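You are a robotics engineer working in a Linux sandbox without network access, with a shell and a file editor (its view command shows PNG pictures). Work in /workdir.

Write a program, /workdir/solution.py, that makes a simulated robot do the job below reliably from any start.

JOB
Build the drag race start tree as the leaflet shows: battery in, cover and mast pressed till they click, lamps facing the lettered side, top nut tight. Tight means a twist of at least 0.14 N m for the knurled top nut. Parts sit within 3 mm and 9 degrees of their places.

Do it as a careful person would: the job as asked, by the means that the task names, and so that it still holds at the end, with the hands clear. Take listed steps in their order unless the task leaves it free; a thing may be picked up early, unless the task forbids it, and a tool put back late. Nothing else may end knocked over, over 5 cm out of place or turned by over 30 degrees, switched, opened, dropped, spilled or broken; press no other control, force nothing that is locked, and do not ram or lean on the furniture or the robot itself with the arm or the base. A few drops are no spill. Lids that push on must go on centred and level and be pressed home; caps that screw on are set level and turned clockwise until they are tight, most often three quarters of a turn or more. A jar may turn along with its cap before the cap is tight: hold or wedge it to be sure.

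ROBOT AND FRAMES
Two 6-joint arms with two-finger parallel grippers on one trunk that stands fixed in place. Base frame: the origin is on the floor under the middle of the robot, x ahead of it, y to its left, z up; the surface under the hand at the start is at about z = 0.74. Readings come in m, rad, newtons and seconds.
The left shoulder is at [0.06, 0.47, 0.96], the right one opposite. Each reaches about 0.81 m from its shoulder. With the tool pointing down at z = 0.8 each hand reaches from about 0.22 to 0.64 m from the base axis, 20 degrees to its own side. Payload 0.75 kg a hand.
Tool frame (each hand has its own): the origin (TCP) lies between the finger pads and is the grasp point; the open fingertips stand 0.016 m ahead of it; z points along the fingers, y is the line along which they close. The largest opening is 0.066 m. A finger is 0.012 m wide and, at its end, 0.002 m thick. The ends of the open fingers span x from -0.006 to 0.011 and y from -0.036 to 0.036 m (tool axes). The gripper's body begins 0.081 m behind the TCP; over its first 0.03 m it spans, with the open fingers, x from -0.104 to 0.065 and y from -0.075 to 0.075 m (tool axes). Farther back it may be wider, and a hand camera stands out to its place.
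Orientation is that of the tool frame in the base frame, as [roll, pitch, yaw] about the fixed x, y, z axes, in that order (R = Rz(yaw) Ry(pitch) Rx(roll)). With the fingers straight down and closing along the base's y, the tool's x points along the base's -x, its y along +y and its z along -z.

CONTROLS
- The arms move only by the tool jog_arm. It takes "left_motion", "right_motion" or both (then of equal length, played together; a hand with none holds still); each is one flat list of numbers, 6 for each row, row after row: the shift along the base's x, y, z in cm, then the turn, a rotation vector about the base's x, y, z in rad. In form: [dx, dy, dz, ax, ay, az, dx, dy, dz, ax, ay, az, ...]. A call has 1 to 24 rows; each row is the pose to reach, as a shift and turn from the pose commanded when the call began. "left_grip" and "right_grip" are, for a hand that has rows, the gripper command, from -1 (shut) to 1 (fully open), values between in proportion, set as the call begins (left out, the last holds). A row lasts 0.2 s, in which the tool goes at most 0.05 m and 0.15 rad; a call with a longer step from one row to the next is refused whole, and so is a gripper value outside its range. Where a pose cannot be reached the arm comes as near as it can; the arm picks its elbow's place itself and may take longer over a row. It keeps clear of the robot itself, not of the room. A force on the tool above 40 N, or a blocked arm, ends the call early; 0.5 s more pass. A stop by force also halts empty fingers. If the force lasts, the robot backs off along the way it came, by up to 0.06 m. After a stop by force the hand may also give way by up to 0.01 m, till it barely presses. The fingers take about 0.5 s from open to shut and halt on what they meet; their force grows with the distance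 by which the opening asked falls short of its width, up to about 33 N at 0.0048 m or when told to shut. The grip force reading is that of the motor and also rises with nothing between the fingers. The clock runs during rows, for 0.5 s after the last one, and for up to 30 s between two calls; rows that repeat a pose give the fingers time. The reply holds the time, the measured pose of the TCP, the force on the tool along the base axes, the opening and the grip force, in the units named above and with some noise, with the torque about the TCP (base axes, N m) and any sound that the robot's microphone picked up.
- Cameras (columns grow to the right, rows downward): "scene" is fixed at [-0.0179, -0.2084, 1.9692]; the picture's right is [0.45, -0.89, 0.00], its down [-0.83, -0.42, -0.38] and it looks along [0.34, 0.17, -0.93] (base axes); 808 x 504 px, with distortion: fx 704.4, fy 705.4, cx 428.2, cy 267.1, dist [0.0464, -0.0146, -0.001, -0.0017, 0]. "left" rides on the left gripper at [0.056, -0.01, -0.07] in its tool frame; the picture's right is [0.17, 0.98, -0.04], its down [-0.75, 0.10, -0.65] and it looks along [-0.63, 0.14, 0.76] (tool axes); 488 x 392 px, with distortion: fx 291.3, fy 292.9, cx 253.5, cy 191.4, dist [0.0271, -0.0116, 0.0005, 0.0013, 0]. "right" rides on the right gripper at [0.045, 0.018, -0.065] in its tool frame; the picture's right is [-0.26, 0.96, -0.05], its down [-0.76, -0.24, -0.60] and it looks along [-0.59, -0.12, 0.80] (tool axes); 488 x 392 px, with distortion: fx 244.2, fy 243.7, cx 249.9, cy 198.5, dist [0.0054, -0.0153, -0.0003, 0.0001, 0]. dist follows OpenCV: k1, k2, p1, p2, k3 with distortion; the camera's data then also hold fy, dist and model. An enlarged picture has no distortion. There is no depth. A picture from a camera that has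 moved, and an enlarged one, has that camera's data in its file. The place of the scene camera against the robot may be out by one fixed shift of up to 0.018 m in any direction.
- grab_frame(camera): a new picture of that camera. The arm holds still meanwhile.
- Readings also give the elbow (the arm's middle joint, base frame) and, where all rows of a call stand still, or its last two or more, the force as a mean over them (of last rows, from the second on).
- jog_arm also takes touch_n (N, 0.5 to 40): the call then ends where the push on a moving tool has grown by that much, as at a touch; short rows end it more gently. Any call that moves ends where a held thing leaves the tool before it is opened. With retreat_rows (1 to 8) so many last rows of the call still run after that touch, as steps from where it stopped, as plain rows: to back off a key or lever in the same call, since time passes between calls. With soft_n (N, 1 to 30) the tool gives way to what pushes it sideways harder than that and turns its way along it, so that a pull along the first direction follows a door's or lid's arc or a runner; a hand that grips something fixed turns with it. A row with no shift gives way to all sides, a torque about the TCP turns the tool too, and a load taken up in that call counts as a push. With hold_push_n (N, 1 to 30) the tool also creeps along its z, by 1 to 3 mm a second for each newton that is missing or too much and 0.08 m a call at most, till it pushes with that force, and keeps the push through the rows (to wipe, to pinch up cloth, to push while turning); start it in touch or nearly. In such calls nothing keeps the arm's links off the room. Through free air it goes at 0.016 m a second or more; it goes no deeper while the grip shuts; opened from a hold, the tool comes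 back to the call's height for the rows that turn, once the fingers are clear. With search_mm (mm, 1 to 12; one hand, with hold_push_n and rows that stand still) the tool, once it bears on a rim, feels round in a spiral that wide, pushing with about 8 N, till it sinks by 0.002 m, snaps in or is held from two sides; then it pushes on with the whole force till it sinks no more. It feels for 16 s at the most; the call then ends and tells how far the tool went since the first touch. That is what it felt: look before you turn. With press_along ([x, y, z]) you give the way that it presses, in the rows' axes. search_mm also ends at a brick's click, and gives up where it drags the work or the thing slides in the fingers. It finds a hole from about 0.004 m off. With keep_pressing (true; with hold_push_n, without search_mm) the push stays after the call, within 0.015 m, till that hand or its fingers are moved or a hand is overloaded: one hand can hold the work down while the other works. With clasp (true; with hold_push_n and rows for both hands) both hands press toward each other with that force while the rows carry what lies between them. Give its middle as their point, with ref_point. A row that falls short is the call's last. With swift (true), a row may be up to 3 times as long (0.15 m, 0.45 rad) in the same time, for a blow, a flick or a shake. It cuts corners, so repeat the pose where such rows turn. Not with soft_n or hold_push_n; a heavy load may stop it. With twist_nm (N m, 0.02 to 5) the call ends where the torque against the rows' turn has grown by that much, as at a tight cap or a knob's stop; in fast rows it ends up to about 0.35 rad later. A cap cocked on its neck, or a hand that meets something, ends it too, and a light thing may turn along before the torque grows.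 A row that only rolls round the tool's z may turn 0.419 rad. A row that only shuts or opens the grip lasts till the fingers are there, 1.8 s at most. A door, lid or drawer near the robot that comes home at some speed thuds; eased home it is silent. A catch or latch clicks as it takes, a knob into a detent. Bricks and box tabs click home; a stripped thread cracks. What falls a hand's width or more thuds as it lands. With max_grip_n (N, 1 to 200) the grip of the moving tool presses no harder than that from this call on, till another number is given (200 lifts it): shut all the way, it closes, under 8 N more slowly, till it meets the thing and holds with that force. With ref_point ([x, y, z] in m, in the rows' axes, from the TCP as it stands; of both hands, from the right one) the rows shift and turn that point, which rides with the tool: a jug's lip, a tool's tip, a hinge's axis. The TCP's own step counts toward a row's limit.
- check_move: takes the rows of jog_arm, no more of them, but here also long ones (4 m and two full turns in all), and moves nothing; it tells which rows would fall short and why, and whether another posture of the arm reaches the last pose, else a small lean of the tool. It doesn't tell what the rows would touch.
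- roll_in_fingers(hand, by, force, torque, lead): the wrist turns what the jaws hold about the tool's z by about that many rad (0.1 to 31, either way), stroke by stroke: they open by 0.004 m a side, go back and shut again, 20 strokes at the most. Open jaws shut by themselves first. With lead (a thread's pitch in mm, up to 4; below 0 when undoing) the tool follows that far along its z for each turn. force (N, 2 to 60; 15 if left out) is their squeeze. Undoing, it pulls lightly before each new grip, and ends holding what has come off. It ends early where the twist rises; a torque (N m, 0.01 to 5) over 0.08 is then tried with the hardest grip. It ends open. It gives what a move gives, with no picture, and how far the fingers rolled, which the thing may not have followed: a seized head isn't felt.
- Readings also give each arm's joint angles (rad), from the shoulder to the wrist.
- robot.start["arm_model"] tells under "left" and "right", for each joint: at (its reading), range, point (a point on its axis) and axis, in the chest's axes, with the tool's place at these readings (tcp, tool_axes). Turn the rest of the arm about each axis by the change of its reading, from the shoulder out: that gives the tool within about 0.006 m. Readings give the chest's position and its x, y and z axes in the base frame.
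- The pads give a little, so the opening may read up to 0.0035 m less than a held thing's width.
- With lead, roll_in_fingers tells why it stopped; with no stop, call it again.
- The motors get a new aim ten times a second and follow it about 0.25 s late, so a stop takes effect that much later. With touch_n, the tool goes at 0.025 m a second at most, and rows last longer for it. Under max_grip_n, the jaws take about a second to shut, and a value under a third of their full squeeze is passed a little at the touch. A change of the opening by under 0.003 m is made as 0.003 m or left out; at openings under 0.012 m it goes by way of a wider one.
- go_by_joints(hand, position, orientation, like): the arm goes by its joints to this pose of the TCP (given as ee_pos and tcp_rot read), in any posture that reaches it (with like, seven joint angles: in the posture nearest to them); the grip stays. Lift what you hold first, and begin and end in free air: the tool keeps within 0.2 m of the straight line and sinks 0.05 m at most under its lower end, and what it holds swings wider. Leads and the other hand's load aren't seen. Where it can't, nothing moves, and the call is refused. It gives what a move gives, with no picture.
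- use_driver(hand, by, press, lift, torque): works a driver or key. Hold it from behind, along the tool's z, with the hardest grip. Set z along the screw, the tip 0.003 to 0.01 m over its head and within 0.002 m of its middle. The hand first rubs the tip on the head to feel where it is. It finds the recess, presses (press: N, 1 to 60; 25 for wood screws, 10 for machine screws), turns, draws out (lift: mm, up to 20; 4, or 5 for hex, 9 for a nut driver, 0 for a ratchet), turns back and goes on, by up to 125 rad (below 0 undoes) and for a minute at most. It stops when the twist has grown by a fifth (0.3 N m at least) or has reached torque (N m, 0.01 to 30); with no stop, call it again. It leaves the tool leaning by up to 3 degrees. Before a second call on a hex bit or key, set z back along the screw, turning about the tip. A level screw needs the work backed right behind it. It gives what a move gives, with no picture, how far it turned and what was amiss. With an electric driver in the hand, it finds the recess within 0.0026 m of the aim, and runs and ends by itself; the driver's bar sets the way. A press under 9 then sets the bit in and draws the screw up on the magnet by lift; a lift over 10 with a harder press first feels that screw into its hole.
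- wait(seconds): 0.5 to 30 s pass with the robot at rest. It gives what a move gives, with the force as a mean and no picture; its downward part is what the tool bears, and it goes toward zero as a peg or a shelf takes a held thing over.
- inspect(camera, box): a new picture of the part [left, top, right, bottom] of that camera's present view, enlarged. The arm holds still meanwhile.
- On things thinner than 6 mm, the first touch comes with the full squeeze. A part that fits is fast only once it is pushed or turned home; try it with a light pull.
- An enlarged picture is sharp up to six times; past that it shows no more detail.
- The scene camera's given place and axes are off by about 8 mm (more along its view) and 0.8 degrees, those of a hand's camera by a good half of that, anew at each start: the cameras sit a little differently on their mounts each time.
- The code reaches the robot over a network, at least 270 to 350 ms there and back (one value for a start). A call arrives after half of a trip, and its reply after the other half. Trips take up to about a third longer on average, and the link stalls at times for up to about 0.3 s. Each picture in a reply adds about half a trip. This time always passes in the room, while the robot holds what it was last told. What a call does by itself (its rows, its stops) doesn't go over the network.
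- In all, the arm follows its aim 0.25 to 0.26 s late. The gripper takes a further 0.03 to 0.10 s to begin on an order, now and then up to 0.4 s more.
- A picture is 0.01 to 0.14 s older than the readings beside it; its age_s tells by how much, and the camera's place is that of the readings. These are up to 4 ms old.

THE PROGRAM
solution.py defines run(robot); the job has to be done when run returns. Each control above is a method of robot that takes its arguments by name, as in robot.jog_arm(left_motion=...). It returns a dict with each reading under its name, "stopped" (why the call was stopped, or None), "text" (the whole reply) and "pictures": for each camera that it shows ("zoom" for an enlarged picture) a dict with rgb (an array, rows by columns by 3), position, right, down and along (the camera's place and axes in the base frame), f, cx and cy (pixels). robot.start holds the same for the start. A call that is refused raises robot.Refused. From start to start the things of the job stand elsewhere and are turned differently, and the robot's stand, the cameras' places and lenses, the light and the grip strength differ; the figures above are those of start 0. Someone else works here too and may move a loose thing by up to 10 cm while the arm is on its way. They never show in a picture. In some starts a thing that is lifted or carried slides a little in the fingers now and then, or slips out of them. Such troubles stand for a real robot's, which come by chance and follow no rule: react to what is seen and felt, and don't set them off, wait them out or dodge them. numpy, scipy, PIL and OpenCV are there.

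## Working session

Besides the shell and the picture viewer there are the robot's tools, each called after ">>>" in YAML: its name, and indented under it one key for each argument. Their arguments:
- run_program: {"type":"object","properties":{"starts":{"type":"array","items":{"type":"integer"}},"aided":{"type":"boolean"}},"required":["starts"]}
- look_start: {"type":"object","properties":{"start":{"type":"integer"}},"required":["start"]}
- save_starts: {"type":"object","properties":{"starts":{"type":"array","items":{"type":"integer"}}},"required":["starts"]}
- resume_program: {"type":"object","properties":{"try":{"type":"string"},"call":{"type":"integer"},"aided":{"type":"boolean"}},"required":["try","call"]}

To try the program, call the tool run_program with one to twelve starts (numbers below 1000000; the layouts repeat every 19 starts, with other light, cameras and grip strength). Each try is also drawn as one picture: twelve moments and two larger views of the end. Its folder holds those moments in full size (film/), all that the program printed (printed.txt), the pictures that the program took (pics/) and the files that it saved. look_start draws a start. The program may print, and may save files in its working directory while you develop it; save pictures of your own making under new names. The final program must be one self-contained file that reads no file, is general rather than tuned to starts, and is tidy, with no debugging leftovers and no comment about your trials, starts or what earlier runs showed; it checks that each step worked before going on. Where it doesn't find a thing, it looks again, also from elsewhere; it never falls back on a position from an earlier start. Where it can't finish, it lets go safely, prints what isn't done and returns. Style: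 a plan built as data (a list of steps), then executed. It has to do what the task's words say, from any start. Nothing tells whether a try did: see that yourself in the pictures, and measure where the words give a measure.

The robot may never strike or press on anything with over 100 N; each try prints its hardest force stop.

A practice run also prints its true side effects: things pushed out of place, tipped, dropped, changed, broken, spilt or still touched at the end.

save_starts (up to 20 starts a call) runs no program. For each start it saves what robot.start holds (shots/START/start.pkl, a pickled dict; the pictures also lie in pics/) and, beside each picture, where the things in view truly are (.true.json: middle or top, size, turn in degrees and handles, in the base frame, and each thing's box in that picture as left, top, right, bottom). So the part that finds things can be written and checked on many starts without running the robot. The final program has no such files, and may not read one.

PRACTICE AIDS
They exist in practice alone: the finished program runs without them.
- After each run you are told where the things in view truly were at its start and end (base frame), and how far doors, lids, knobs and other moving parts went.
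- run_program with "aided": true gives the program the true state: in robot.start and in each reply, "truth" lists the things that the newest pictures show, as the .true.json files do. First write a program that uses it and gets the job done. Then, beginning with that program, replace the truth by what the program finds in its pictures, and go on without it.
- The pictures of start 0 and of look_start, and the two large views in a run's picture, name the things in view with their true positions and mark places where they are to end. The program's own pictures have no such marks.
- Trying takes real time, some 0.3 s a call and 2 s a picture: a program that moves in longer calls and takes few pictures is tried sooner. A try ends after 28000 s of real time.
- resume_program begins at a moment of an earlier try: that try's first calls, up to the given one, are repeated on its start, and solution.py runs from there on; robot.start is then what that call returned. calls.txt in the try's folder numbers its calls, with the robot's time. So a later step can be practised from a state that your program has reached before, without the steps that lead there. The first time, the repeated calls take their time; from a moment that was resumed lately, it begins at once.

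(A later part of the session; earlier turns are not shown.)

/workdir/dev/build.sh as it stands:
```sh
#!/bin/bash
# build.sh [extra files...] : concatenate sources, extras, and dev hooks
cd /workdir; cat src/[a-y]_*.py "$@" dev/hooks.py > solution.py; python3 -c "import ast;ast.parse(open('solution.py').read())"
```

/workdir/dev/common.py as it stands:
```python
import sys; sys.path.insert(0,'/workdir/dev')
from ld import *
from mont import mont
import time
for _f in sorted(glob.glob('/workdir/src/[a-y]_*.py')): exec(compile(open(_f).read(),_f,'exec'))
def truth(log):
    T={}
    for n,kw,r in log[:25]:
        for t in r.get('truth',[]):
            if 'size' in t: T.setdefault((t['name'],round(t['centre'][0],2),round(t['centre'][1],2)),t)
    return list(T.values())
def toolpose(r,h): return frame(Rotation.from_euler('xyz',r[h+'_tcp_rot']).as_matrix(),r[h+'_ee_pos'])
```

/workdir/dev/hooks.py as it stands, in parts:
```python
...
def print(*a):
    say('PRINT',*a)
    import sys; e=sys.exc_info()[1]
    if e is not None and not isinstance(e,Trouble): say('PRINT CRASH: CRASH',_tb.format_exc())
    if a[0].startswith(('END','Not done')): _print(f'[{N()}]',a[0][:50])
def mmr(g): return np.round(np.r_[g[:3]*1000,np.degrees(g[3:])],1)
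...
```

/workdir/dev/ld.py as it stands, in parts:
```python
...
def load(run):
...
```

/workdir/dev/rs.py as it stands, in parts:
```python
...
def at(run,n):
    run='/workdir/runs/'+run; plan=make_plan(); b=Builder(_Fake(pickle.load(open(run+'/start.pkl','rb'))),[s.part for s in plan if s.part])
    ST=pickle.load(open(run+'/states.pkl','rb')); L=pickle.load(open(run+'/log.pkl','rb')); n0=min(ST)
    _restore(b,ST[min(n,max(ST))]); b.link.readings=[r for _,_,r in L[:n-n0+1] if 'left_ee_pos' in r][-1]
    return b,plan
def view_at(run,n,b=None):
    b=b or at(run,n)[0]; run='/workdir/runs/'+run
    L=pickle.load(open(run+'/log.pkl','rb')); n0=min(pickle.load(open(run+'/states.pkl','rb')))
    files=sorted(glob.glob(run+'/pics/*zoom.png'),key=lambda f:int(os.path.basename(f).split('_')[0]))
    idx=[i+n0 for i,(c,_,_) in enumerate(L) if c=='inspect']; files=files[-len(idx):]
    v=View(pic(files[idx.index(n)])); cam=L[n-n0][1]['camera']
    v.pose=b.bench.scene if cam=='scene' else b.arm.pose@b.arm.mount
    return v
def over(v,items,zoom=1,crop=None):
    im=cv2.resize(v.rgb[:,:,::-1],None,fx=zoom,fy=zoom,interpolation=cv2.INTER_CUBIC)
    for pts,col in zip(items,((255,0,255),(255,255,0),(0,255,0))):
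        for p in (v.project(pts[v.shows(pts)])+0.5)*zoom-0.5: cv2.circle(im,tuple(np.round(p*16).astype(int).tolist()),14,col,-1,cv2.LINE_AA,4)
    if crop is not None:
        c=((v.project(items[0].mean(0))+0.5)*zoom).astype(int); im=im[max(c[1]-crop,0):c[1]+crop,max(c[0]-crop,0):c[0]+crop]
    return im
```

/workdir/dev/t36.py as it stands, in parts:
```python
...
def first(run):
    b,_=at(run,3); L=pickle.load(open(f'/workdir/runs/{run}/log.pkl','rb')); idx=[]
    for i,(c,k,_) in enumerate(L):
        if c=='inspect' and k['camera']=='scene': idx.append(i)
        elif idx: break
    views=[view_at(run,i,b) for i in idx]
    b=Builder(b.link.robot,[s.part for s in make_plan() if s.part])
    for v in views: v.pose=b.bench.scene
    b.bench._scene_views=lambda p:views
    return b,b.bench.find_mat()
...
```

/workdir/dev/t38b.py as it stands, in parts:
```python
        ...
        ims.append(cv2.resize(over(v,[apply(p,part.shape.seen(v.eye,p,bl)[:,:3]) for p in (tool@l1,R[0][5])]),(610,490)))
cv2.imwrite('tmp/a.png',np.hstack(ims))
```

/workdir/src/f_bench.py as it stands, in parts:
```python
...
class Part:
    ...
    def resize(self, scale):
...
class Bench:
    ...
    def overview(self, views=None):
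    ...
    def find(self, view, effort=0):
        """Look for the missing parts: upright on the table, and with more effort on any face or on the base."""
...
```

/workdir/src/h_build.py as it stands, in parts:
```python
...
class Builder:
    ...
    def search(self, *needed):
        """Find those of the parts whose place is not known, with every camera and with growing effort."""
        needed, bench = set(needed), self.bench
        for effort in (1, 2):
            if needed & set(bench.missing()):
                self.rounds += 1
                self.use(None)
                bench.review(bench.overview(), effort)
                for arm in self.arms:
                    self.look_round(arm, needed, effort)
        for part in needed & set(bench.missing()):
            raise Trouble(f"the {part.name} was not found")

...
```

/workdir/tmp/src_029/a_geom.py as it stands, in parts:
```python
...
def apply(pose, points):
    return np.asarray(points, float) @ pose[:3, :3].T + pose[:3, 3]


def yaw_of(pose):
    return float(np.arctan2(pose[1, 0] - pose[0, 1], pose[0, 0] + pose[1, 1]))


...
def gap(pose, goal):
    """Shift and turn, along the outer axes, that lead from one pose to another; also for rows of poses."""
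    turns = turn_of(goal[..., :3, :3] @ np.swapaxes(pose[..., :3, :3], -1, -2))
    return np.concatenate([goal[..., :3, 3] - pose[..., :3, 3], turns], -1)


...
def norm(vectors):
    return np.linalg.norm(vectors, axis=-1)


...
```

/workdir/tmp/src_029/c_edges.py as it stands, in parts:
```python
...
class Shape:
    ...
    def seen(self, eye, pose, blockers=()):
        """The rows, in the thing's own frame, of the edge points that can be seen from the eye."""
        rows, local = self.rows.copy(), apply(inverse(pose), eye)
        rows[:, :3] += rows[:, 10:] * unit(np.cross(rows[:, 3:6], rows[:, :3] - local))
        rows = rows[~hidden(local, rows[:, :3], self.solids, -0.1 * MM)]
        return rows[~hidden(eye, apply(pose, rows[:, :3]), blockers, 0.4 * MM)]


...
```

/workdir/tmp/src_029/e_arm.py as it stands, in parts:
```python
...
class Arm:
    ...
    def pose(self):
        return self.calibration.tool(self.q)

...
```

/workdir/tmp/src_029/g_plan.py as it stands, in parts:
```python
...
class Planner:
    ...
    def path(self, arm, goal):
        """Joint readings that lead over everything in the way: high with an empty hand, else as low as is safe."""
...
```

>>> run_program:
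  starts: [221,230,223,210,213,214,215,208]

```text
start 221: the program ran to its end; ended at 1261 s after 276 calls; force stops 0; side effects: none; picture: runs/030_start221/film.png
truly, at the start (base frame, m): start tree base middle [0.321, -0.367, 0.762], turned -18.0 degrees; block battery middle [0.317, -0.113, 0.752], turned -126.0 degrees; red lamp pod middle [0.38, -0.022, 0.754], turned 177.0 degrees; green lamp pod middle [0.52, -0.205, 0.754], turned 77.0 degrees; amber lamp pod middle [0.305, -0.25, 0.754], turned -124.0 degrees; amber lamp pod middle [0.413, -0.246, 0.754], turned -119.0 degrees; amber lamp pod middle [0.49, -0.073, 0.754], turned -152.0 degrees; white lamp pod middle [0.368, 0.099, 0.754], turned 68.0 degrees; battery cover middle [0.399, -0.098, 0.755], turned 41.0 degrees; square mast middle [0.44, -0.332, 0.83], turned -102.0 degrees; knurled top nut middle [0.431, 0.058, 0.753], turned 152.0 degrees; boxed car middle [0.326, -0.549, 0.756], turned 19.0 degrees; flat teal box left front ear middle [0.253, -0.622, 0.743], turned to -0.0 degrees (shut 90.0, open 0.0); flat teal box left side middle [0.344, -0.641, 0.743], turned to 0.0 degrees (shut 90.0, open 0.0); flat teal box left back ear middle [0.432, -0.66, 0.743], turned to 0.0 degrees (shut 90.0, open 0.0); start tree leaflet middle [0.654, -0.219, 0.874], turned -103.0 degrees
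truly, at the end (base frame, m): start tree base middle [0.321, -0.367, 0.762], turned -18.0 degrees; block battery middle [0.361, -0.38, 0.772], turned -18.0 degrees; red lamp pod middle [0.38, -0.022, 0.754], turned 177.0 degrees; green lamp pod middle [0.52, -0.205, 0.754], turned 77.0 degrees; amber lamp pod middle [0.305, -0.25, 0.754], turned -124.0 degrees; amber lamp pod middle [0.413, -0.246, 0.754], turned -119.0 degrees; amber lamp pod middle [0.49, -0.073, 0.754], turned -152.0 degrees; white lamp pod middle [0.368, 0.099, 0.754], turned 68.0 degrees; battery cover middle [0.487, -0.443, 0.755], turned 160.0 degrees; square mast middle [0.44, -0.332, 0.83], turned -102.0 degrees; knurled top nut middle [0.431, 0.058, 0.753], turned 152.0 degrees; flat teal box inner wall middle [0.187, -0.708, 0.743], turned to 0.0 degrees (shut 90.0, open 0.0); flat teal box right front ear middle [0.213, -0.814, 0.743], turned to -0.0 degrees (shut 90.0, open 0.0); flat teal box wall top middle [0.211, -0.713, 0.743], turned to -0.0 degrees (shut 90.0, open 0.0); flat teal box front wall middle [0.235, -0.718, 0.743], turned to -0.0 degrees (shut 90.0, open 0.0); boxed car middle [0.224, -0.914, 0.756], turned 10.0 degrees
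truly, parts that move: flat teal box left front ear turns from 90 (shut) to 0 (open) degrees: -0 at the start, -0 to -0 on the way, -0 at the end; flat teal box left side turns from 90 (shut) to 0 (open) degrees: 0 at the start, 0 to 0 on the way, 0 at the end; flat teal box left back ear turns from 90 (shut) to 0 (open) degrees: 0 at the start, 0 to 0 on the way, 0 at the end; flat teal box inner wall turns from 90 (shut) to 0 (open) degrees: 0 at the start, 0 to 0 on the way, 0 at the end; flat teal box wall top turns from 90 (shut) to 0 (open) degrees: -0 at the start, -0 to -0 on the way, -0 at the end; flat teal box front wall turns from 90 (shut) to 0 (open) degrees: -0 at the start, -0 to -0 on the way, -0 at the end; flat teal box right side turns from 90 (shut) to 0 (open) degrees: 0 at the start, 0 to 0 on the way, 0 at the end; flat teal box right front ear turns from 90 (shut) to 0 (open) degrees: -0 at the start, -0 to -0 on the way, -0 at the end
[276] Not done: press the cover on till it clicks; press
[276] END real 1994 s cpu 1066 s

start 230: the program ran to its end; ended at 647 s after 279 calls; force stops 0; side effects: none; picture: runs/030_start230/film.png
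truly, at the start (base frame, m): start tree base middle [0.496, -0.014, 0.766], turned -106.0 degrees; block battery middle [0.442, 0.161, 0.757], turned 45.0 degrees; red lamp pod middle [0.509, 0.097, 0.758], turned -93.0 degrees; green lamp pod middle [0.462, 0.217, 0.758], turned -43.0 degrees; amber lamp pod middle [0.353, 0.047, 0.758], turned 79.0 degrees; amber lamp pod middle [0.327, -0.049, 0.758], turned 54.0 degrees; amber lamp pod middle [0.275, -0.232, 0.758], turned 152.0 degrees; white lamp pod middle [0.438, 0.087, 0.758], turned 175.0 degrees; battery cover middle [0.411, 0.008, 0.759], turned 43.0 degrees; square mast middle [0.442, -0.176, 0.827], turned -100.0 degrees; knurled top nut middle [0.355, 0.173, 0.758], turned 115.0 degrees; boxed car middle [0.372, -0.364, 0.794], turned 72.0 degrees; start tree leaflet middle [0.66, -0.025, 0.88], turned -101.0 degrees
truly, at the end (base frame, m): start tree base middle [0.309, -0.045, 0.766], turned -105.0 degrees; block battery middle [0.298, -0.081, 0.775], turned -105.0 degrees; red lamp pod middle [0.509, 0.097, 0.758], turned -93.0 degrees; green lamp pod middle [0.462, 0.217, 0.758], turned -43.0 degrees; amber lamp pod middle [0.306, 0.114, 0.758], turned 76.0 degrees; amber lamp pod middle [0.29, -0.162, 0.758], turned 19.0 degrees; amber lamp pod middle [0.275, -0.232, 0.758], turned 152.0 degrees; white lamp pod middle [0.438, 0.087, 0.758], turned 175.0 degrees; battery cover middle [0.308, -0.153, 0.769], turned -62.0 degrees; square mast middle [0.442, -0.176, 0.827], turned -100.0 degrees; knurled top nut middle [0.355, 0.173, 0.758], turned 115.0 degrees; flat teal box right front ear middle [0.227, -0.663, 0.749], turned to -0.0 degrees (shut 90.0, open 0.0); boxed car middle [0.29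, -0.779, 0.76], turned -10.0 degrees; flat teal box right side middle [0.319, -0.68, 0.749], turned to 0.0 degrees (shut 90.0, open 0.0); flat teal box middle [0.337, -0.584, 0.749], turned -100.0 degrees
truly, parts that move: flat teal box back wall turns from 90 (shut) to 0 (open) degrees: -0 at the start, -0 to -0 on the way, -0 at the end; flat teal box left back ear turns from 90 (shut) to 0 (open) degrees: 0 at the start, 0 to 0 on the way, 0 at the end; flat teal box lid turns from 90 (shut) to 0 (open) degrees: -0 at the start, -0 to -0 on the way, -0 at the end; flat teal box right back ear turns from 90 (shut) to 0 (open) degrees: 0 at the start, 0 to 0 on the way, 0 at the end; flat teal box inner wall turns from 90 (shut) to 0 (open) degrees: 0 at the start, 0 to 0 on the way, 0 at the end; flat teal box wall top turns from 90 (shut) to 0 (open) degrees: -0 at the start, -0 to -0 on the way, -0 at the end; flat teal box front wall turns from 90 (shut) to 0 (open) degrees: -0 at the start, -0 to -0 on the way, -0 at the end; flat teal box right side turns from 90 (shut) to 0 (open) degrees: 0 at the start, 0 to 0 on the way, 0 at the end
[279] Not done: press the cover on till it clicks; press
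[279] END real 761 s cpu 152 s

start 223: the program ran to its end; ended at 771 s after 301 calls; force stops 0; side effects: none; picture: runs/030_start223/film.png
truly, at the start (base frame, m): start tree base middle [0.454, -0.115, 0.757], turned -97.0 degrees; block battery middle [0.318, -0.12, 0.747], turned 86.0 degrees; red lamp pod middle [0.442, 0.083, 0.749], turned 54.0 degrees; green lamp pod middle [0.467, 0.191, 0.749], turned -70.0 degrees; amber lamp pod middle [0.349, 0.11, 0.749], turned 47.0 degrees; amber lamp pod middle [0.549, 0.127, 0.749], turned -108.0 degrees; amber lamp pod middle [0.472, 0.024, 0.749], turned -39.0 degrees; white lamp pod middle [0.446, -0.286, 0.749], turned -148.0 degrees; battery cover middle [0.368, -0.018, 0.749], turned -135.0 degrees; square mast middle [0.442, -0.223, 0.82], turned -102.0 degrees; knurled top nut middle [0.326, -0.271, 0.748], turned 25.0 degrees; boxed car middle [0.295, -0.407, 0.779], turned -84.0 degrees; start tree leaflet middle [0.664, -0.061, 0.87], turned -102.0 degrees; flat teal box left side middle [0.344, -0.531, 0.738], turned to 0.0 degrees (shut 90.0, open 0.0); flat teal box left front ear middle [0.253, -0.512, 0.738], turned to -0.0 degrees (shut 90.0, open 0.0); flat teal box left back ear middle [0.432, -0.551, 0.738], turned to 0.0 degrees (shut 90.0, open 0.0)
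truly, at the end (base frame, m): start tree base middle [0.408, -0.102, 0.757], turned -97.0 degrees; block battery middle [0.403, -0.141, 0.765], turned -97.0 degrees; red lamp pod middle [0.442, 0.083, 0.749], turned 54.0 degrees; green lamp pod middle [0.467, 0.191, 0.749], turned -70.0 degrees; amber lamp pod middle [0.349, 0.11, 0.749], turned 47.0 degrees; amber lamp pod middle [0.549, 0.127, 0.749], turned -108.0 degrees; amber lamp pod middle [0.472, 0.024, 0.749], turned -39.0 degrees; white lamp pod middle [0.446, -0.286, 0.749], turned -148.0 degrees; battery cover middle [0.404, -0.14, 0.767], turned 83.0 degrees; square mast middle [0.444, -0.208, 0.842], turned -106.0 degrees; knurled top nut middle [0.326, -0.271, 0.748], turned 25.0 degrees; flat teal box right front ear middle [0.212, -0.703, 0.738], turned to -0.0 degrees (shut 90.0, open 0.0); boxed car middle [0.27, -0.82, 0.75], turned -12.0 degrees; flat teal box inner wall middle [0.186, -0.597, 0.738], turned to 0.0 degrees (shut 90.0, open 0.0); flat teal box right side middle [0.302, -0.723, 0.738], turned to 0.0 degrees (shut 90.0, open 0.0); flat teal box wall top middle [0.21, -0.603, 0.738], turned to -0.0 degrees (shut 90.0, open 0.0)
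truly, parts that move: flat teal box left side turns from 90 (shut) to 0 (open) degrees: 0 at the start, 0 to 0 on the way, 0 at the end; flat teal box left front ear turns from 90 (shut) to 0 (open) degrees: -0 at the start, -0 to -0 on the way, -0 at the end; flat teal box left back ear turns from 90 (shut) to 0 (open) degrees: 0 at the start, 0 to 0 on the way, 0 at the end; flat teal box back wall turns from 90 (shut) to 0 (open) degrees: -0 at the start, -0 to -0 on the way, -0 at the end; flat teal box right side turns from 90 (shut) to 0 (open) degrees: 0 at the start, 0 to 0 on the way, 0 at the end; flat teal box right front ear turns from 90 (shut) to 0 (open) degrees: -0 at the start, -0 to -0 on the way, -0 at the end; flat teal box inner wall turns from 90 (shut) to 0 (open) degrees: 0 at the start, 0 to 0 on the way, 0 at the end; flat teal box wall top turns from 90 (shut) to 0 (open) degrees: -0 at the start, -0 to -0 on the way, -0 at the end
[296] Not done: press the mast in till it clicks; slide 
[301] END real 799 s cpu 109 s

start 210: the program ran to its end; ended at 384 s after 161 calls; force stops 0; side effects: none; picture: runs/030_start210/film.png
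truly, at the start (base frame, m): start tree base middle [0.464, -0.212, 0.768], turned 68.0 degrees; block battery middle [0.264, -0.178, 0.758], turned 173.0 degrees; red lamp pod middle [0.488, -0.027, 0.759], turned -131.0 degrees; green lamp pod middle [0.364, -0.122, 0.759], turned 171.0 degrees; amber lamp pod middle [0.426, 0.048, 0.759], turned -131.0 degrees; amber lamp pod middle [0.307, 0.054, 0.759], turned -141.0 degrees; amber lamp pod middle [0.3, -0.055, 0.759], turned -66.0 degrees; white lamp pod middle [0.353, -0.307, 0.759], turned -1.0 degrees; battery cover middle [0.348, -0.203, 0.76], turned -29.0 degrees; square mast middle [0.429, -0.354, 0.833], turned -100.0 degrees; knurled top nut middle [0.364, -0.024, 0.759], turned 11.0 degrees; start tree leaflet middle [0.636, -0.24, 0.88], turned -99.0 degrees
truly, at the end (base frame, m): start tree base middle [0.465, -0.212, 0.768], turned 68.0 degrees; red lamp pod middle [0.488, -0.027, 0.759], turned -131.0 degrees; green lamp pod middle [0.364, -0.122, 0.759], turned 171.0 degrees; amber lamp pod middle [0.426, 0.048, 0.759], turned -131.0 degrees; amber lamp pod middle [0.307, 0.054, 0.759], turned -141.0 degrees; amber lamp pod middle [0.3, -0.055, 0.759], turned -66.0 degrees; white lamp pod middle [0.353, -0.307, 0.759], turned -1.0 degrees; battery cover middle [0.479, -0.175, 0.778], turned -112.0 degrees; square mast middle [0.535, -0.179, 0.755], turned -9.0 degrees; knurled top nut middle [0.364, -0.024, 0.759], turned 11.0 degrees
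truly, parts that move: flat teal box left side turns from 90 (shut) to 0 (open) degrees: 0 at the start, 0 to 0 on the way, 0 at the end; flat teal box left front ear turns from 90 (shut) to 0 (open) degrees: -0 at the start, -0 to -0 on the way, -0 at the end; flat teal box left back ear turns from 90 (shut) to 0 (open) degrees: 0 at the start, 0 to 0 on the way, 0 at the end; flat teal box back wall turns from 90 (shut) to 0 (open) degrees: -0 at the start, -0 to -0 on the way, -0 at the end; flat teal box left lid wing turns from 90 (shut) to 0 (open) degrees: 0 at the start, 0 to 0 on the way, 0 at the end
[161] Not done: press the mast in till it clicks; slide 
[161] END real 450 s cpu 74 s

start 213: the program ran to its end; ended at 815 s after 252 calls; force stops 0; side effects: none; picture: runs/030_start213/film.png
truly, at the start (base frame, m): start tree base middle [0.488, 0.195, 0.768], turned -83.0 degrees; block battery middle [0.336, -0.007, 0.758], turned -177.0 degrees; red lamp pod middle [0.403, -0.021, 0.76], turned 137.0 degrees; green lamp pod middle [0.287, 0.25, 0.76], turned -120.0 degrees; amber lamp pod middle [0.431, 0.044, 0.76], turned 153.0 degrees; amber lamp pod middle [0.452, 0.308, 0.76], turned 59.0 degrees; amber lamp pod middle [0.346, 0.091, 0.76], turned -51.0 degrees; white lamp pod middle [0.522, 0.041, 0.76], turned 96.0 degrees; battery cover middle [0.389, -0.149, 0.761], turned 149.0 degrees; square mast middle [0.473, -0.087, 0.836], turned -90.0 degrees; knurled top nut middle [0.486, -0.014, 0.759], turned -66.0 degrees; boxed car middle [0.462, -0.284, 0.767], turned 26.0 degrees; flat teal box left front ear middle [0.354, -0.41, 0.749], turned to -0.0 degrees (shut 90.0, open 0.0); start tree leaflet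 middle [0.666, 0.085, 0.88], turned -90.0 degrees; flat teal box left side middle [0.446, -0.409, 0.749], turned to 0.0 degrees (shut 90.0, open 0.0)
truly, at the end (base frame, m): start tree base middle [0.488, 0.195, 0.768], turned -83.0 degrees; block battery middle [0.492, 0.154, 0.777], turned -83.0 degrees; red lamp pod middle [0.309, -0.009, 0.764], turned 112.0 degrees; green lamp pod middle [0.287, 0.25, 0.76], turned -120.0 degrees; amber lamp pod middle [0.431, 0.043, 0.76], turned 156.0 degrees; amber lamp pod middle [0.452, 0.308, 0.76], turned 59.0 degrees; amber lamp pod middle [0.346, 0.091, 0.76], turned -51.0 degrees; white lamp pod middle [0.522, 0.041, 0.76], turned 96.0 degrees; battery cover middle [0.493, 0.153, 0.779], turned -83.0 degrees; square mast middle [0.484, 0.226, 0.85], turned -82.0 degrees; knurled top nut middle [0.486, -0.014, 0.759], turned -66.0 degrees; flat teal box right front ear middle [0.355, -0.606, 0.749], turned to -0.0 degrees (shut 90.0, open 0.0); flat teal box inner wall middle [0.307, -0.509, 0.749], turned to 0.0 degrees (shut 90.0, open 0.0); boxed car middle [0.458, -0.758, 0.761], turned -10.0 degrees
truly, parts that move: flat teal box left front ear turns from 90 (shut) to 0 (open) degrees: -0 at the start, -0 to -0 on the way, -0 at the end; flat teal box left side turns from 90 (shut) to 0 (open) degrees: 0 at the start, 0 to 0 on the way, 0 at the end; flat teal box right side turns from 90 (shut) to 0 (open) degrees: 0 at the start, 0 to 0 on the way, 0 at the end; flat teal box right front ear turns from 90 (shut) to 0 (open) degrees: -0 at the start, -0 to -0 on the way, -0 at the end; flat teal box front wall turns from 90 (shut) to 0 (open) degrees: -0 at the start, -0 to -0 on the way, -0 at the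 end; flat teal box right back ear turns from 90 (shut) to 0 (open) degrees: 0 at the start, 0 to 0 on the way, 0 at the end; flat teal box inner wall turns from 90 (shut) to 0 (open) degrees: 0 at the start, 0 to 0 on the way, 0 at the end; flat teal box wall top turns from 90 (shut) to 0 (open) degrees: -0 at the start, -0 to -0 on the way, -0 at the end
[252] Not done: slide on lamp pod 1 (red); slide on lamp
[252] END real 1097 s cpu 355 s

start 214: the program ran to its end; ended at 1430 s after 571 calls; force stops 0; side effects: none; picture: runs/030_start214/film.png
truly, at the start (base frame, m): start tree base middle [0.409, -0.145, 0.76], turned -7.0 degrees; block battery middle [0.414, 0.094, 0.749], turned -146.0 degrees; red lamp pod middle [0.344, 0.024, 0.751], turned 107.0 degrees; green lamp pod middle [0.498, 0.011, 0.751], turned 160.0 degrees; amber lamp pod middle [0.284, -0.165, 0.751], turned -122.0 degrees; amber lamp pod middle [0.422, 0.026, 0.751], turned -126.0 degrees; amber lamp pod middle [0.268, -0.352, 0.751], turned -96.0 degrees; white lamp pod middle [0.531, 0.101, 0.751], turned -147.0 degrees; battery cover middle [0.361, -0.244, 0.752], turned -62.0 degrees; square mast middle [0.475, -0.265, 0.825], turned -96.0 degrees; knurled top nut middle [0.533, -0.281, 0.75], turned 114.0 degrees; start tree leaflet middle [0.686, -0.118, 0.872], turned -96.0 degrees; boxed car middle [0.372, -0.518, 0.752], turned 7.0 degrees; flat teal box left front ear middle [0.317, -0.572, 0.74], turned to -0.0 degrees (shut 90.0, open 0.0); flat teal box left side middle [0.41, -0.582, 0.74], turned to 0.0 degrees (shut 90.0, open 0.0)
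truly, at the end (base frame, m): start tree base middle [0.409, -0.145, 0.76], turned -7.0 degrees; block battery middle [0.448, -0.151, 0.768], turned -7.0 degrees; red lamp pod middle [0.379, -0.145, 0.789], turned -7.0 degrees; green lamp pod middle [0.379, -0.145, 0.81], turned -6.0 degrees; amber lamp pod middle [0.378, -0.145, 0.852], turned -7.0 degrees; amber lamp pod middle [0.379, -0.145, 0.873], turned -7.0 degrees; amber lamp pod middle [0.378, -0.145, 0.831], turned -7.0 degrees; white lamp pod middle [0.378, -0.145, 0.895], turned -4.0 degrees; battery cover middle [0.449, -0.15, 0.77], turned -8.0 degrees; square mast middle [0.379, -0.141, 0.838], turned -7.0 degrees; knurled top nut middle [0.328, -0.041, 0.75], turned -139.0 degrees; flat teal box right front ear middle [0.295, -0.767, 0.74], turned to -0.0 degrees (shut 90.0, open 0.0); flat teal box inner wall middle [0.259, -0.664, 0.74], turned to 0.0 degrees (shut 90.0, open 0.0); flat teal box wall top middle [0.284, -0.667, 0.74], turned to -0.0 degrees (shut 90.0, open 0.0); flat teal box front wall middle [0.308, -0.669, 0.74], turned to -0.0 degrees (shut 90.0, open 0.0); boxed car middle [0.331, -0.868, 0.752], turned 41.0 degrees
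truly, parts that move: flat teal box left front ear turns from 90 (shut) to 0 (open) degrees: -0 at the start, -0 to -0 on the way, -0 at the end; flat teal box left side turns from 90 (shut) to 0 (open) degrees: 0 at the start, 0 to 0 on the way, 0 at the end; flat teal box front wall turns from 90 (shut) to 0 (open) degrees: -0 at the start, -0 to -0 on the way, -0 at the end; flat teal box wall top turns from 90 (shut) to 0 (open) degrees: -0 at the start, -0 to -0 on the way, -0 at the end; flat teal box inner wall turns from 90 (shut) to 0 (open) degrees: 0 at the start, 0 to 0 on the way, 0 at the end; flat teal box right front ear turns from 90 (shut) to 0 (open) degrees: -0 at the start, -0 to -0 on the way, -0 at the end; flat teal box left back ear turns from 90 (shut) to 0 (open) degrees: 0 at the start, 0 to 0 on the way, 0 at the end; flat teal box back wall turns from 90 (shut) to 0 (open) degrees: -0 at the start, -0 to -0 on the way, -0 at the end
[566] Not done: screw the top nut tight
[571] END real 1461 s cpu 139 s

start 215: the program ran to its end; ended at 730 s after 308 calls; force stops 0; side effects: none; picture: runs/030_start215/film.png
truly, at the start (base frame, m): start tree base middle [0.411, -0.244, 0.762], turned 42.0 degrees; block battery middle [0.46, 0.001, 0.752], turned 103.0 degrees; red lamp pod middle [0.38, -0.121, 0.754], turned 29.0 degrees; green lamp pod middle [0.515, -0.094, 0.754], turned -14.0 degrees; amber lamp pod middle [0.316, -0.024, 0.754], turned 58.0 degrees; amber lamp pod middle [0.53, 0.002, 0.754], turned 77.0 degrees; amber lamp pod middle [0.302, -0.144, 0.754], turned 84.0 degrees; white lamp pod middle [0.266, -0.226, 0.754], turned -134.0 degrees; battery cover middle [0.333, -0.334,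 0.755], turned -120.0 degrees; square mast middle [0.428, -0.367, 0.822], turned -103.0 degrees; knurled top nut middle [0.307, -0.383, 0.754], turned -97.0 degrees; boxed car middle [0.361, -0.605, 0.757], turned 44.0 degrees; flat teal box left side middle [0.327, -0.674, 0.744], turned to 0.0 degrees (shut 90.0, open 0.0); flat teal box left front ear middle [0.236, -0.653, 0.744], turned to -0.0 degrees (shut 90.0, open 0.0); flat teal box left back ear middle [0.415, -0.694, 0.744], turned to 0.0 degrees (shut 90.0, open 0.0); flat teal box middle [0.305, -0.769, 0.744], turned -103.0 degrees
truly, at the end (base frame, m): start tree base middle [0.412, -0.244, 0.762], turned 42.0 degrees; block battery middle [0.441, -0.22, 0.77], turned 42.0 degrees; red lamp pod middle [0.393, -0.265, 0.789], turned 42.0 degrees; green lamp pod middle [0.513, -0.311, 0.761], turned -170.0 degrees; amber lamp pod middle [0.316, -0.024, 0.754], turned 58.0 degrees; amber lamp pod middle [0.53, 0.002, 0.754], turned 77.0 degrees; amber lamp pod middle [0.302, -0.144, 0.754], turned 84.0 degrees; white lamp pod middle [0.266, -0.226, 0.754], turned -134.0 degrees; battery cover middle [0.44, -0.22, 0.772], turned 41.0 degrees; square mast middle [0.391, -0.263, 0.835], turned -48.0 degrees; knurled top nut middle [0.306, -0.35, 0.754], turned -97.0 degrees; flat teal box inner wall middle [0.168, -0.738, 0.744], turned to 0.0 degrees (shut 90.0, open 0.0); flat teal box wall top middle [0.192, -0.743, 0.744], turned to -0.0 degrees (shut 90.0, open 0.0); flat teal box front wall middle [0.216, -0.749, 0.744], turned to -0.0 degrees (shut 90.0, open 0.0); flat teal box right front ear middle [0.192, -0.844, 0.744], turned to -0.0 degrees (shut 90.0, open 0.0); flat teal box left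 front ear middle [0.236, -0.653, 0.744], turned to -0.0 degrees (shut 90.0, open 0.0)
truly, parts that move: flat teal box left side turns from 90 (shut) to 0 (open) degrees: 0 at the start, 0 to 0 on the way, 0 at the end; flat teal box left front ear turns from 90 (shut) to 0 (open) degrees: -0 at the start, -0 to -0 on the way, -0 at the end; flat teal box left back ear turns from 90 (shut) to 0 (open) degrees: 0 at the start, 0 to 0 on the way, 0 at the end; flat teal box front wall turns from 90 (shut) to 0 (open) degrees: -0 at the start, -0 to -0 on the way, -0 at the end; flat teal box inner wall turns from 90 (shut) to 0 (open) degrees: 0 at the start, 0 to 0 on the way, 0 at the end; flat teal box wall top turns from 90 (shut) to 0 (open) degrees: -0 at the start, -0 to -0 on the way, -0 at the end; flat teal box right front ear turns from 90 (shut) to 0 (open) degrees: -0 at the start, -0 to -0 on the way, -0 at the end; flat teal box back wall turns from 90 (shut) to 0 (open) degrees: -0 at the start, -0 to -0 on the way, -0 at the end
[308] Not done: slide on lamp pod 2 (green); slide on la
[308] END real 910 s cpu 170 s

start 208: the program ran to its end; ended at 664 s after 235 calls; force stops 0; side effects: tree mast on the floor; picture: runs/030_start208/film.png
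truly, at the start (base frame, m): start tree base middle [0.469, -0.006, 0.755], turned 2.0 degrees; block battery middle [0.393, 0.171, 0.745], turned -153.0 degrees; red lamp pod middle [0.386, -0.091, 0.747], turned 29.0 degrees; green lamp pod middle [0.455, 0.123, 0.747], turned -68.0 degrees; amber lamp pod middle [0.5, 0.276, 0.747], turned -107.0 degrees; amber lamp pod middle [0.328, -0.231, 0.746], turned 159.0 degrees; amber lamp pod middle [0.511, 0.078, 0.747], turned 63.0 degrees; white lamp pod middle [0.354, 0.252, 0.747], turned 132.0 degrees; battery cover middle [0.343, 0.076, 0.748], turned -155.0 degrees; square mast middle [0.485, -0.127, 0.818], turned -95.0 degrees; knurled top nut middle [0.341, 0.138, 0.746], turned 23.0 degrees; start tree leaflet middle [0.683, 0.018, 0.868], turned -94.0 degrees; boxed car middle [0.403, -0.359, 0.749], turned -33.0 degrees; flat teal box left front ear middle [0.334, -0.437, 0.737], turned to -0.0 degrees (shut 90.0, open 0.0)
truly, at the end (base frame, m): start tree base middle [0.375, -0.014, 0.755], turned 1.0 degrees; block battery middle [0.413, -0.013, 0.764], turned 1.0 degrees; red lamp pod middle [0.386, -0.091, 0.747], turned 29.0 degrees; green lamp pod middle [0.455, 0.123, 0.747], turned -68.0 degrees; amber lamp pod middle [0.5, 0.276, 0.747], turned -107.0 degrees; amber lamp pod middle [0.328, -0.231, 0.746], turned 159.0 degrees; amber lamp pod middle [0.511, 0.078, 0.747], turned 63.0 degrees; white lamp pod middle [0.354, 0.252, 0.747], turned 132.0 degrees; battery cover middle [0.413, -0.013, 0.765], turned 1.0 degrees; square mast middle [0.281, 0.121, 0.025], turned 18.0 degrees; knurled top nut middle [0.341, 0.138, 0.746], turned 23.0 degrees; flat teal box right front ear middle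 [0.316, -0.632, 0.737], turned to -0.0 degrees (shut 90.0, open 0.0); boxed car middle [0.389, -0.741, 0.749], turned -5.0 degrees; flat teal box inner wall middle [0.278, -0.53, 0.737], turned to 0.0 degrees (shut 90.0, open 0.0); flat teal box wall top middle [0.303, -0.533, 0.737], turned to -0.0 degrees (shut 90.0, open 0.0); flat teal box front wall middle [0.327, -0.535, 0.737], turned to -0.0 degrees (shut 90.0, open 0.0)
truly, parts that move: flat teal box left front ear turns from 90 (shut) to 0 (open) degrees: -0 at the start, -0 to -0 on the way, -0 at the end; flat teal box right side turns from 90 (shut) to 0 (open) degrees: 0 at the start, 0 to 0 on the way, 0 at the end; flat teal box right back ear turns from 90 (shut) to 0 (open) degrees: 0 at the start, 0 to 0 on the way, 0 at the end; flat teal box back wall turns from 90 (shut) to 0 (open) degrees: -0 at the start, -0 to -0 on the way, -0 at the end; flat teal box right front ear turns from 90 (shut) to 0 (open) degrees: -0 at the start, -0 to -0 on the way, -0 at the end; flat teal box inner wall turns from 90 (shut) to 0 (open) degrees: 0 at the start, 0 to 0 on the way, 0 at the end; flat teal box wall top turns from 90 (shut) to 0 (open) degrees: -0 at the start, -0 to -0 on the way, -0 at the end; flat teal box front wall turns from 90 (shut) to 0 (open) degrees: -0 at the start, -0 to -0 on the way, -0 at the end
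[229] Not done: press the mast in till it clicks; slide 
[235] END real 717 s cpu 82 s
```

```bash
cd /workdir; dev/sm 030
```

```text
--- 208  
 1 [144] DROP mast [363. 16. 75.]
 1 [145] dropped
 1 [146] !jog_arm: None | heard: thud, thud
 3 [163] the mast lies otherwise than it seemed
 2 [188] the mast is not to be seen where it was
 2 [224] the mast lies otherwise than it seemed
--- 210  
 1 [118] DROP mast [ 499. -140. 55.]
 1 [119] dropped
 7 [131] no way was found to move the mast
--- 213  
 1 [81] the cover is not to be seen where it was
 1 [210] DROP red pod [445. 100. 154.]
 1 [211] dropped
 7 [222] no way was found to move the red pod
--- 214  
 1 [102] the cover is not to be seen where it was
 1 [206] DROP red pod [ 399. -127. 196.]
 1 [207] !jog_arm: None | heard: thud
 1 [207] dropped
 1 [264] DROP green pod [457. 19. 91.]
 1 [265] !jog_arm: None | heard: thud
 1 [265] dropped
 1 [474] the right arm was stopped: stopped in row 10 (right hand): the held thing left the tool
 1 [519] DROP nut [392. -82. 214.]
 1 [520] !jog_arm: None | heard: thud
 1 [520] dropped
 6 [541] the nut lies otherwise than it seemed
--- 215  
 1 [136] the red pod is not to be seen where it was
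 1 [161] DROP red pod [472. -50. 67.]
 1 [162] dropped
 1 [214] DROP green pod [ 472. -133. 171.]
 1 [215] !jog_arm: None | heard: thud
 1 [215] dropped
 7 [249] no way was found to move the green pod
--- 221  
 1 [50] DROP battery [ 394. -280. 60.]
 1 [51] dropped
 2 [83] no way was found to move the battery
 1 [220] DROP cover [ 453. -298. 62.]
 1 [221] dropped
 7 [234] no way was found to move the cover
--- 223  
 1 [173] DROP mast [478. -95. 40.]
 1 [174] dropped
 1 [197] the fingers do not hold the mast
 1 [214] the mast lies otherwise than it seemed
 3 [224] the fingers do not hold the mast
 1 [285] the mast lies otherwise than it seemed
 1 [296] the fingers do not hold the mast
--- 230  
 1 [65] the amber pod is not to be seen where it was
 1 [145] DROP battery [362. 66. 59.]
 1 [146] dropped
 1 [202] DROP cover [ 350. -103. 46.]
 1 [203] dropped
 7 [219] no way was found to move the cover
```

```bash
cd /workdir && cat > dev/t42.py <<'E'
exec(open('/workdir/dev/rs.py').read())
import re
for d in sorted(glob.glob('/workdir/runs/0[123]*_start*')):
  run=os.path.basename(d)
  if not os.path.exists(d+'/trace.txt'): continue
  g=0;k=0
  for l in open(d+'/trace.txt'):
    m=re.match(r'\[(\d+)\] gripped',l)
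    if m: g=int(m.group(1)); k+=1
    m=re.match(r'\[(\d+)\] PRINT.*(row \d+).*left the tool',l)
    if not m: continue
    n=int(m.group(1))
    try:
        b,plan=at(run,n); p=b.bench.held; b0,_=at(run,g)
        print(run,n,'pick',k,'calls after grip',n-g,m.group(2),p.name,'dt %.1f'%(b.link.readings['time']-b0.link.readings['time']),mmr(gap(b0.arm.pose,b.arm.pose))[:3])
    except Exception as e: print(run,n,n-g,m.group(2),'?')
E
OMP_NUM_THREADS=1 python3 dev/t42.py; ls -d runs/0[23]*_start* | wc -l
```

```text
025_start0 183 183 row 4 ?
025_start4 500 500 row 6 ?
026_start201 97 9 row 1 ?
028_start209 76 pick 2 calls after grip 1 row 10 battery dt 3.1 [-0.2  1.2 25.9]
028_start218 62 pick 1 calls after grip 2 row 5 cover dt 5.2 [-2.3  9.6 43.6]
029_start206 112 pick 2 calls after grip 1 row 10 battery dt 3.1 [-0.6 -1.  27.9]
029_start206 139 pick 3 calls after grip 2 row 4 battery dt 5.1 [19.3 -6.1 42.3]
029_start218 76 pick 2 calls after grip 1 row 10 green pod dt 3.0 [ 0.2  0.5 30.2]
029_start218 146 pick 5 calls after grip 2 row 5 amber pod dt 4.9 [-50.8 -53.8  39.8]
030_start214 474 pick 14 calls after grip 1 row 10 nut dt 3.0 [ 0.3  0.8 29. ]
55
```

```bash
cd /workdir && sed -n 1,161p src/d_shapes.py
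```

```text
# ---------------------------------------------------------------- the kit's parts, in mm at nominal size
# In each part's frame z is up from its underside and -y is the front, as it sits on the finished tree.

PLATE_TOP, SOCKET_TOP, SOCKET_X = 17.8, 37.8, -28.0
BAY_FLOOR, BAY_TOP, BAY_X = 18.8, 22.6, 42.05
POD_HEIGHT, MAST_SHOULDER, MAST_NECK, MAST_TOP = 21.0, 143.3, 145.9, 158.6
BLOCK_TOP, BLOCK_FLOOR = 27.9, 5.0


def base_shape():
    shape = Shape(2.0)
    shape.prism(rectangle(70.2, 40.1, 2), rectangle(70.2, 40.1, PLATE_TOP - 2), (0.2, 0, 0.4))
    shape.prism(rectangle(70.2, 40.1, PLATE_TOP - 2), rectangle(68.2, 38.1, PLATE_TOP), (0, 0, 0.3))
    shape.prism(*(rectangle(14.05, 14.05, z, SOCKET_X) for z in (PLATE_TOP, SOCKET_TOP)), (0.3, 0.5, 0.7))
    shape.loop(rectangle(6.2, 6.2, SOCKET_TOP, SOCKET_X), -1, 2)
    for half_x, half_y, inside in ((16.3, 27.3, -1), (13.9, 24.9, 1)):
        shape.loop(rectangle(half_x, half_y, BAY_TOP, BAY_X))
        shape.loop(rectangle(half_x, half_y, PLATE_TOP, BAY_X), inside)
    for side in (-1, 1):
        shape.solid(*(rectangle(1.2, 27.3, z, BAY_X + side * 15.1) for z in (PLATE_TOP - 1, BAY_TOP)))
        shape.solid(*(rectangle(16.3, 1.2, z, BAY_X, side * 26.1) for z in (PLATE_TOP - 1, BAY_TOP)))
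    return shape


def battery_shape():
    """A chamfered block with a white band at the terminals' end and "9V" printed on top."""
    shape = Shape()
    lower, upper = (np.array([(a * x, 1.4 + b * y, z) for a, b in ((-1, -1), (1, -1), (1, 1), (-1, 1))
                              for x, y in ((13.3, 21.2), (11.6, 22.9))[::a * b]]) for z in (1.7, 15.7))
    shape.prism(lower, upper, (0.5, 0.3, 0.7))
    shape.prism(upper, rectangle(11.6, 21.2, 17.4, y=1.4), (0, 0, 0.5))
    for side in (-1, 1):
        shape.line((-11.6, -10.4, 8.7 + side * 8.8), (11.6, -10.4, 8.7 + side * 8.8), (0, 1, 0), 2)
        shape.line((side * 13.3, -10.4, 1.7), (side * 13.3, -10.4, 15.7), (0, 1, 0))
        shape.line((3.8 + side, 3.6, 17.6), (3.8 + side * 4.3, 12.8, 17.6), (side, 0, 0), 1.5)
        shape.line((3.8 + side * 2.4, 12.8, 17.6), (3.8 + side * 4.3, 12.8, 17.6), (0, 1, 0), 3)
    shape.line((2.8, 3.6, 17.6), (4.8, 3.6, 17.6), (0, -1, 0), 3)
    shape.loop(circle(1, 17.6, 14) * (3.45, 4.85, 1) + (-4.2, 8.15, 0), 1, 2)
    return shape


def cover_shape():
    shape = Shape()
    shape.prism(rectangle(19.7, 30.7, 0), rectangle(19.7, 30.7, 22.9), (0.6, 1, 1))
    for vent in range(-3, 4):
        shape.loop(rectangle(12.1, 0.7, 23.1, y=4.0 * vent), -1, 0.6)
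    return shape


def mast_shape():
    shape = Shape(2.0)
    shape.prism(rectangle(6, 6, 0), rectangle(6, 6, MAST_SHOULDER), (3, 1, 1))
    shape.prism(rectangle(6, 6, MAST_SHOULDER), rectangle(3.2, 3.2, MAST_NECK), (0, 1, 1))
    shape.solid(circle(2.2, MAST_NECK), circle(2.2, MAST_TOP))
    shape.loop(circle(2.2, MAST_TOP, 12))
    for side in (-1, 1):
        shape.line((0, 0, MAST_NECK), (0, 0, MAST_TOP), radius=side * 2.85)
    return shape


def block_shape():
    shape = Shape(2.0)
    shape.prism(rectangle(22, 22, 0), rectangle(22, 22, BLOCK_TOP))
    return shape


def pod_shape():
    shape = Shape()
    shape.prism(rectangle(29.1, 11.05, 0), rectangle(29.1, 11.05, 20.9), (0.3, 0.5, 0.6))
    shape.loop(rectangle(6.3, 6.3, 20.9), -1, 0.6)
    for side in (-1, 1):
        shape.loop(rectangle(9.15, 9.65, POD_HEIGHT, side * 18.5), 1, 1.5)
        foot, rim, *dome = (circle(radius, -11.05 - proud, 16)[:, [0, 2, 1]] + (side * 18.5, 0, 10.45)
                            for radius, proud in ((9, -1), (9, 2), (7.2, 2), (5, 5), (1.5, 6.6)))
        shape.loop(rim, 0, 1)
        shape.solid(foot, rim)
        shape.solid(*(ring[::2] for ring in dome))
        centre = np.array([side * 18.5, -9.95, 10.45])
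        for way in circle(0.01, 0, 32):
            shape.line(centre, centre + way, radius=8.1)
    return shape


def nut_shape():
    shape = Shape()
    shape.prism(circle(13.45, 0, 48), circle(13.45, 16, 48), (0.8, 0, 1))
    for side in (-1, 1):
        shape.line((0, 0, 3), (0, 0, 15), weight=0.4, radius=side * 13.55)
    return shape


def finger_shape(width):
    """The outlines of the fingertips as the hand's own camera sees them, in the tool frame."""
    shape = Shape()
    for side in (-1, 1):
        corners = np.array([[-1.0, -0.1, 14.3], [7.8, -0.1, 14.5], [8.5, 0.8, 16.2],
                            [-11.5, 2.85, -15], [13.1, 2.9, -15], [14.8, 14.6, -15]])
        corners = (corners + (0, width / MM / 2, 0)) * (1, side, 1)
        shape.solid(corners, corners[[2, 5]] + corners[[0, 3]] - corners[[1, 4]])
        for start, end, weight in ((0, 1, 3), (0, 3, 1), (2, 5, 1)):
            shape.line(corners[start], corners[end], unit(corners.mean(0) - corners[[start, end]].mean(0)), weight)
    return shape


def finger_solids(width):
    """The fingers at full length, as they hide things from a camera."""
    shape = Shape()
    for side in (-1, 1):
        shape.solid(*(rectangle(half_x, half_y, z, x, side * (width / MM / 2 + y))
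                      for half_x, half_y, z, x, y in ((5, 0.6, 15.5, 3.5, 0.5), (26, 14, -55, 0, 19))))
    return shape


def hand_spheres(width):
    """Centres and radii of spheres that cover the fingers, the gripper's body, its camera and the wrist."""
    spheres = []
    for z, half, radius in ((14.5, 5, 1.5), (10, 6.5, 2), (4, 8, 3), (-4, 10.5, 4.5), (-14, 13.5, 6.5),
                            (-27, 17, 9), (-43, 22, 11), (-62, 25, 14)):
        for side, across in product((-1, 1), (-1, 0, 1)):
            spheres.append((2.5 + 0.05 * z + across * (half - radius), side * (width / MM / 2 + radius + 0.05 * (14.5 - z)), z, radius))
    spheres += [(x, y, -96, 19) for x in (-12, 5, 22) for y in np.linspace(-62, 62, 8)]
    spheres += [(x, y, -124, 30) for x in (-45, -65, -85) for y in (-6, 6)]
    spheres += [(52, y, z, 20) for y in (-12, 12) for z in (-74, -96)]
    spheres += [(0, 0, z, 40) for z in (-125, -150, -175, -200)]
    return np.array(spheres) * MM


@dataclass(frozen=True, eq=False)
class Kind:
    """What is known of one sort of part; lengths in mm."""
    shape: Shape
    boxes: tuple            # (low, high) corners of the boxes that cover it
    period: float           # the turn about z after which it is the same again
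    grips: tuple = ()       # (direction of closing about z, width, point for the fingertips, most tilt in degrees, cost)
    paint: tuple = ()       # points on its coloured surfaces


QUARTER = np.pi / 2
BASE = Kind(base_shape(), (((-70, -40, 0), (70, 40, PLATE_TOP)), ((-42, -14, 0), (-14, 14, SOCKET_TOP)),
                           ((26, -27, 0), (58, 27, BAY_TOP))), 4 * QUARTER,
            ((0, 28.1, (SOCKET_X, 0, 25), 45, 0), (QUARTER, 28.1, (SOCKET_X + 4, 0, 25), 45, 2)),
            tuple(product((-55, 0, 15), (-28, 0, 28), (PLATE_TOP,))))
BATTERY = Kind(battery_shape(), (((-13.3, -24.3, 0), (13.3, 24.3, 17.4)),), 4 * QUARTER,
               ((0, 26.6, (0, 0, 8.7), 180, 0), (QUARTER, 48.6, (0, 0, 8.7), 180, 6)),
               tuple(product((-10, 10), (-7, 0, 20), (0, 17.4))) + tuple(product((-13.3, 13.3), (-5, 8, 20), (9,))))
COVER = Kind(cover_shape(), (((-19.7, -30.7, 0), (19.7, 30.7, 23)),), 2 * QUARTER,
             ((0, 39.4, (0, 0, 11.5), 180, 0), (QUARTER, 61.4, (0, 0, 11.5), 180, 8)))
MAST = Kind(mast_shape(), (((-6, -6, 0), (6, 6, MAST_NECK)), ((-3, -3, 0), (3, 3, MAST_TOP))), QUARTER,
            tuple((way, 12, (0, 0, height), 60, cost) for way in (0, QUARTER) for height, cost in ((85, 0), (120, 1))))
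BLOCK = Kind(block_shape(), (((-22, -22, 0), (22, 22, BLOCK_TOP)),), QUARTER)
POD = Kind(pod_shape(), (((-29.1, -11.05, 0), (29.1, 11.05, POD_HEIGHT)), ((-27, -18, 2), (-10, 0, 19)),
                         ((10, -18, 2), (27, 0, 19))), 4 * QUARTER,
           ((QUARTER, 22.1, (0, 0, 11), 15, 0), (QUARTER, 22.1, (0, 0, 15.5), 45, 3), (0, 58.2, (0, 0, 10.5), 180, 2)),
           tuple(product((-23, -14, 14, 23), (-5, 5), (POD_HEIGHT,))) + tuple(product((-21, -16, 16, 21), (-16,), (6, 15))))
NUT = Kind(nut_shape(), (((-13.5, -13.5, 0), (13.5, 13.5, 20)),), 0.01,
           tuple((way, 27, (0, 0, 4.5), 180, 0) for way in np.arange(6) * np.pi / 6),
           tuple(product((-7, 7), (-7, 7), (0, 19))))

TINTS = {"red": (0.81, -0.3, -0.51), "green": (-0.66, 0.75, -0.09), "amber": (0.52, 0.28, -0.8),
         "blue": (-0.6, -0.18, 0.78), "white": (0, 0, 0)}
```

```bash
cd /workdir && cat > dev/t43.py <<'E'
exec(open('/workdir/dev/rs.py').read())
import re
ims=[]
for s,n,name in ((210,131,'mast'),(213,222,'red pod'),(215,249,'green pod'),(221,83,'battery'),(221,234,'cover'),(230,219,'cover'),(214,536,'nut'),(223,190,'mast')):
    run='030_start%d'%s; b,plan=at(run,n); B=b.bench; p=[p for p in B.parts if p.name==name][0]
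    L=pickle.load(open(f'/workdir/runs/{run}/log.pkl','rb'))
    idx=[i for i in range(n+1) if L[i][0]=='inspect' and L[i][1]['camera']=='scene']; k=len(idx)-1
    while L[idx[k]][1]['box'][2]-L[idx[k]][1]['box'][0]<800: k-=1
    view=B.overview([view_at(run,i,b) for i in idx[k:]]); p.pose=None; B.find(view,1)
    if p.pose is None: B.find(view,2)
    if p.pose is None: print(s,'not found'); continue
    print(s,name,np.round(p.place*1000),'up in part frame',p.pose[2,:3].round(2),'yaw',round(np.degrees(yaw_of(p.pose))),'mat',B.low,B.high,[round(float(norm((p.place-a.shoulder)[:2])),2) for a in b.arms])
    pickle.dump(p.pose,open(f'/workdir/tmp/drop_{s}_{n}.pkl','wb'))
    im=over(view,[apply(p.pose,p.shape.seen(view.eye,p.pose)[:,:3])],crop=170); ims.append(cv2.resize(im,(300,300)))
ims+=[ims[0]*0]*(8-len(ims)); cv2.imwrite('tmp/a.png',np.vstack([np.hstack(ims[:4]),np.hstack(ims[4:])]))
E
OMP_NUM_THREADS=1 python3 dev/t43.py
```

```text
210 mast [566. -84.   6.] up in part frame [-0.  1. -0.] yaw -179 mat [ 0.28 -0.37] [0.57 0.17] [0.81, 0.57]
213 red pod [296. -21.  12.] up in part frame [-0. -1.  0.] yaw 111 mat [ 0.25 -0.2 ] [0.54 0.34] [0.55, 0.51]
215 green pod [ 315. -365.   17.] up in part frame [0. 1. 0.] yaw 0 mat [ 0.29 -0.37] [0.58 0.17] [0.9, 0.17]
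221 not found
221 cover [ 560. -330.   12.] up in part frame [-0. -0. -1.] yaw 0 mat [ 0.28 -0.33] [0.57 0.21] [1.0, 0.42]
230 cover [ 427. -306.   28.] up in part frame [-0.  1.  0.] yaw 94 mat [ 0.25 -0.21] [0.54 0.33] [0.9, 0.33]
214 nut [443. 241.  14.] up in part frame [-0.  1. -0.] yaw 0 mat [ 0.3  -0.31] [0.59 0.23] [0.5, 0.77]
223 mast [ 481. -111.   76.] up in part frame [-0. -0.  1.] yaw 0 mat [ 0.27 -0.21] [0.56 0.33] [0.8, 0.46]
```

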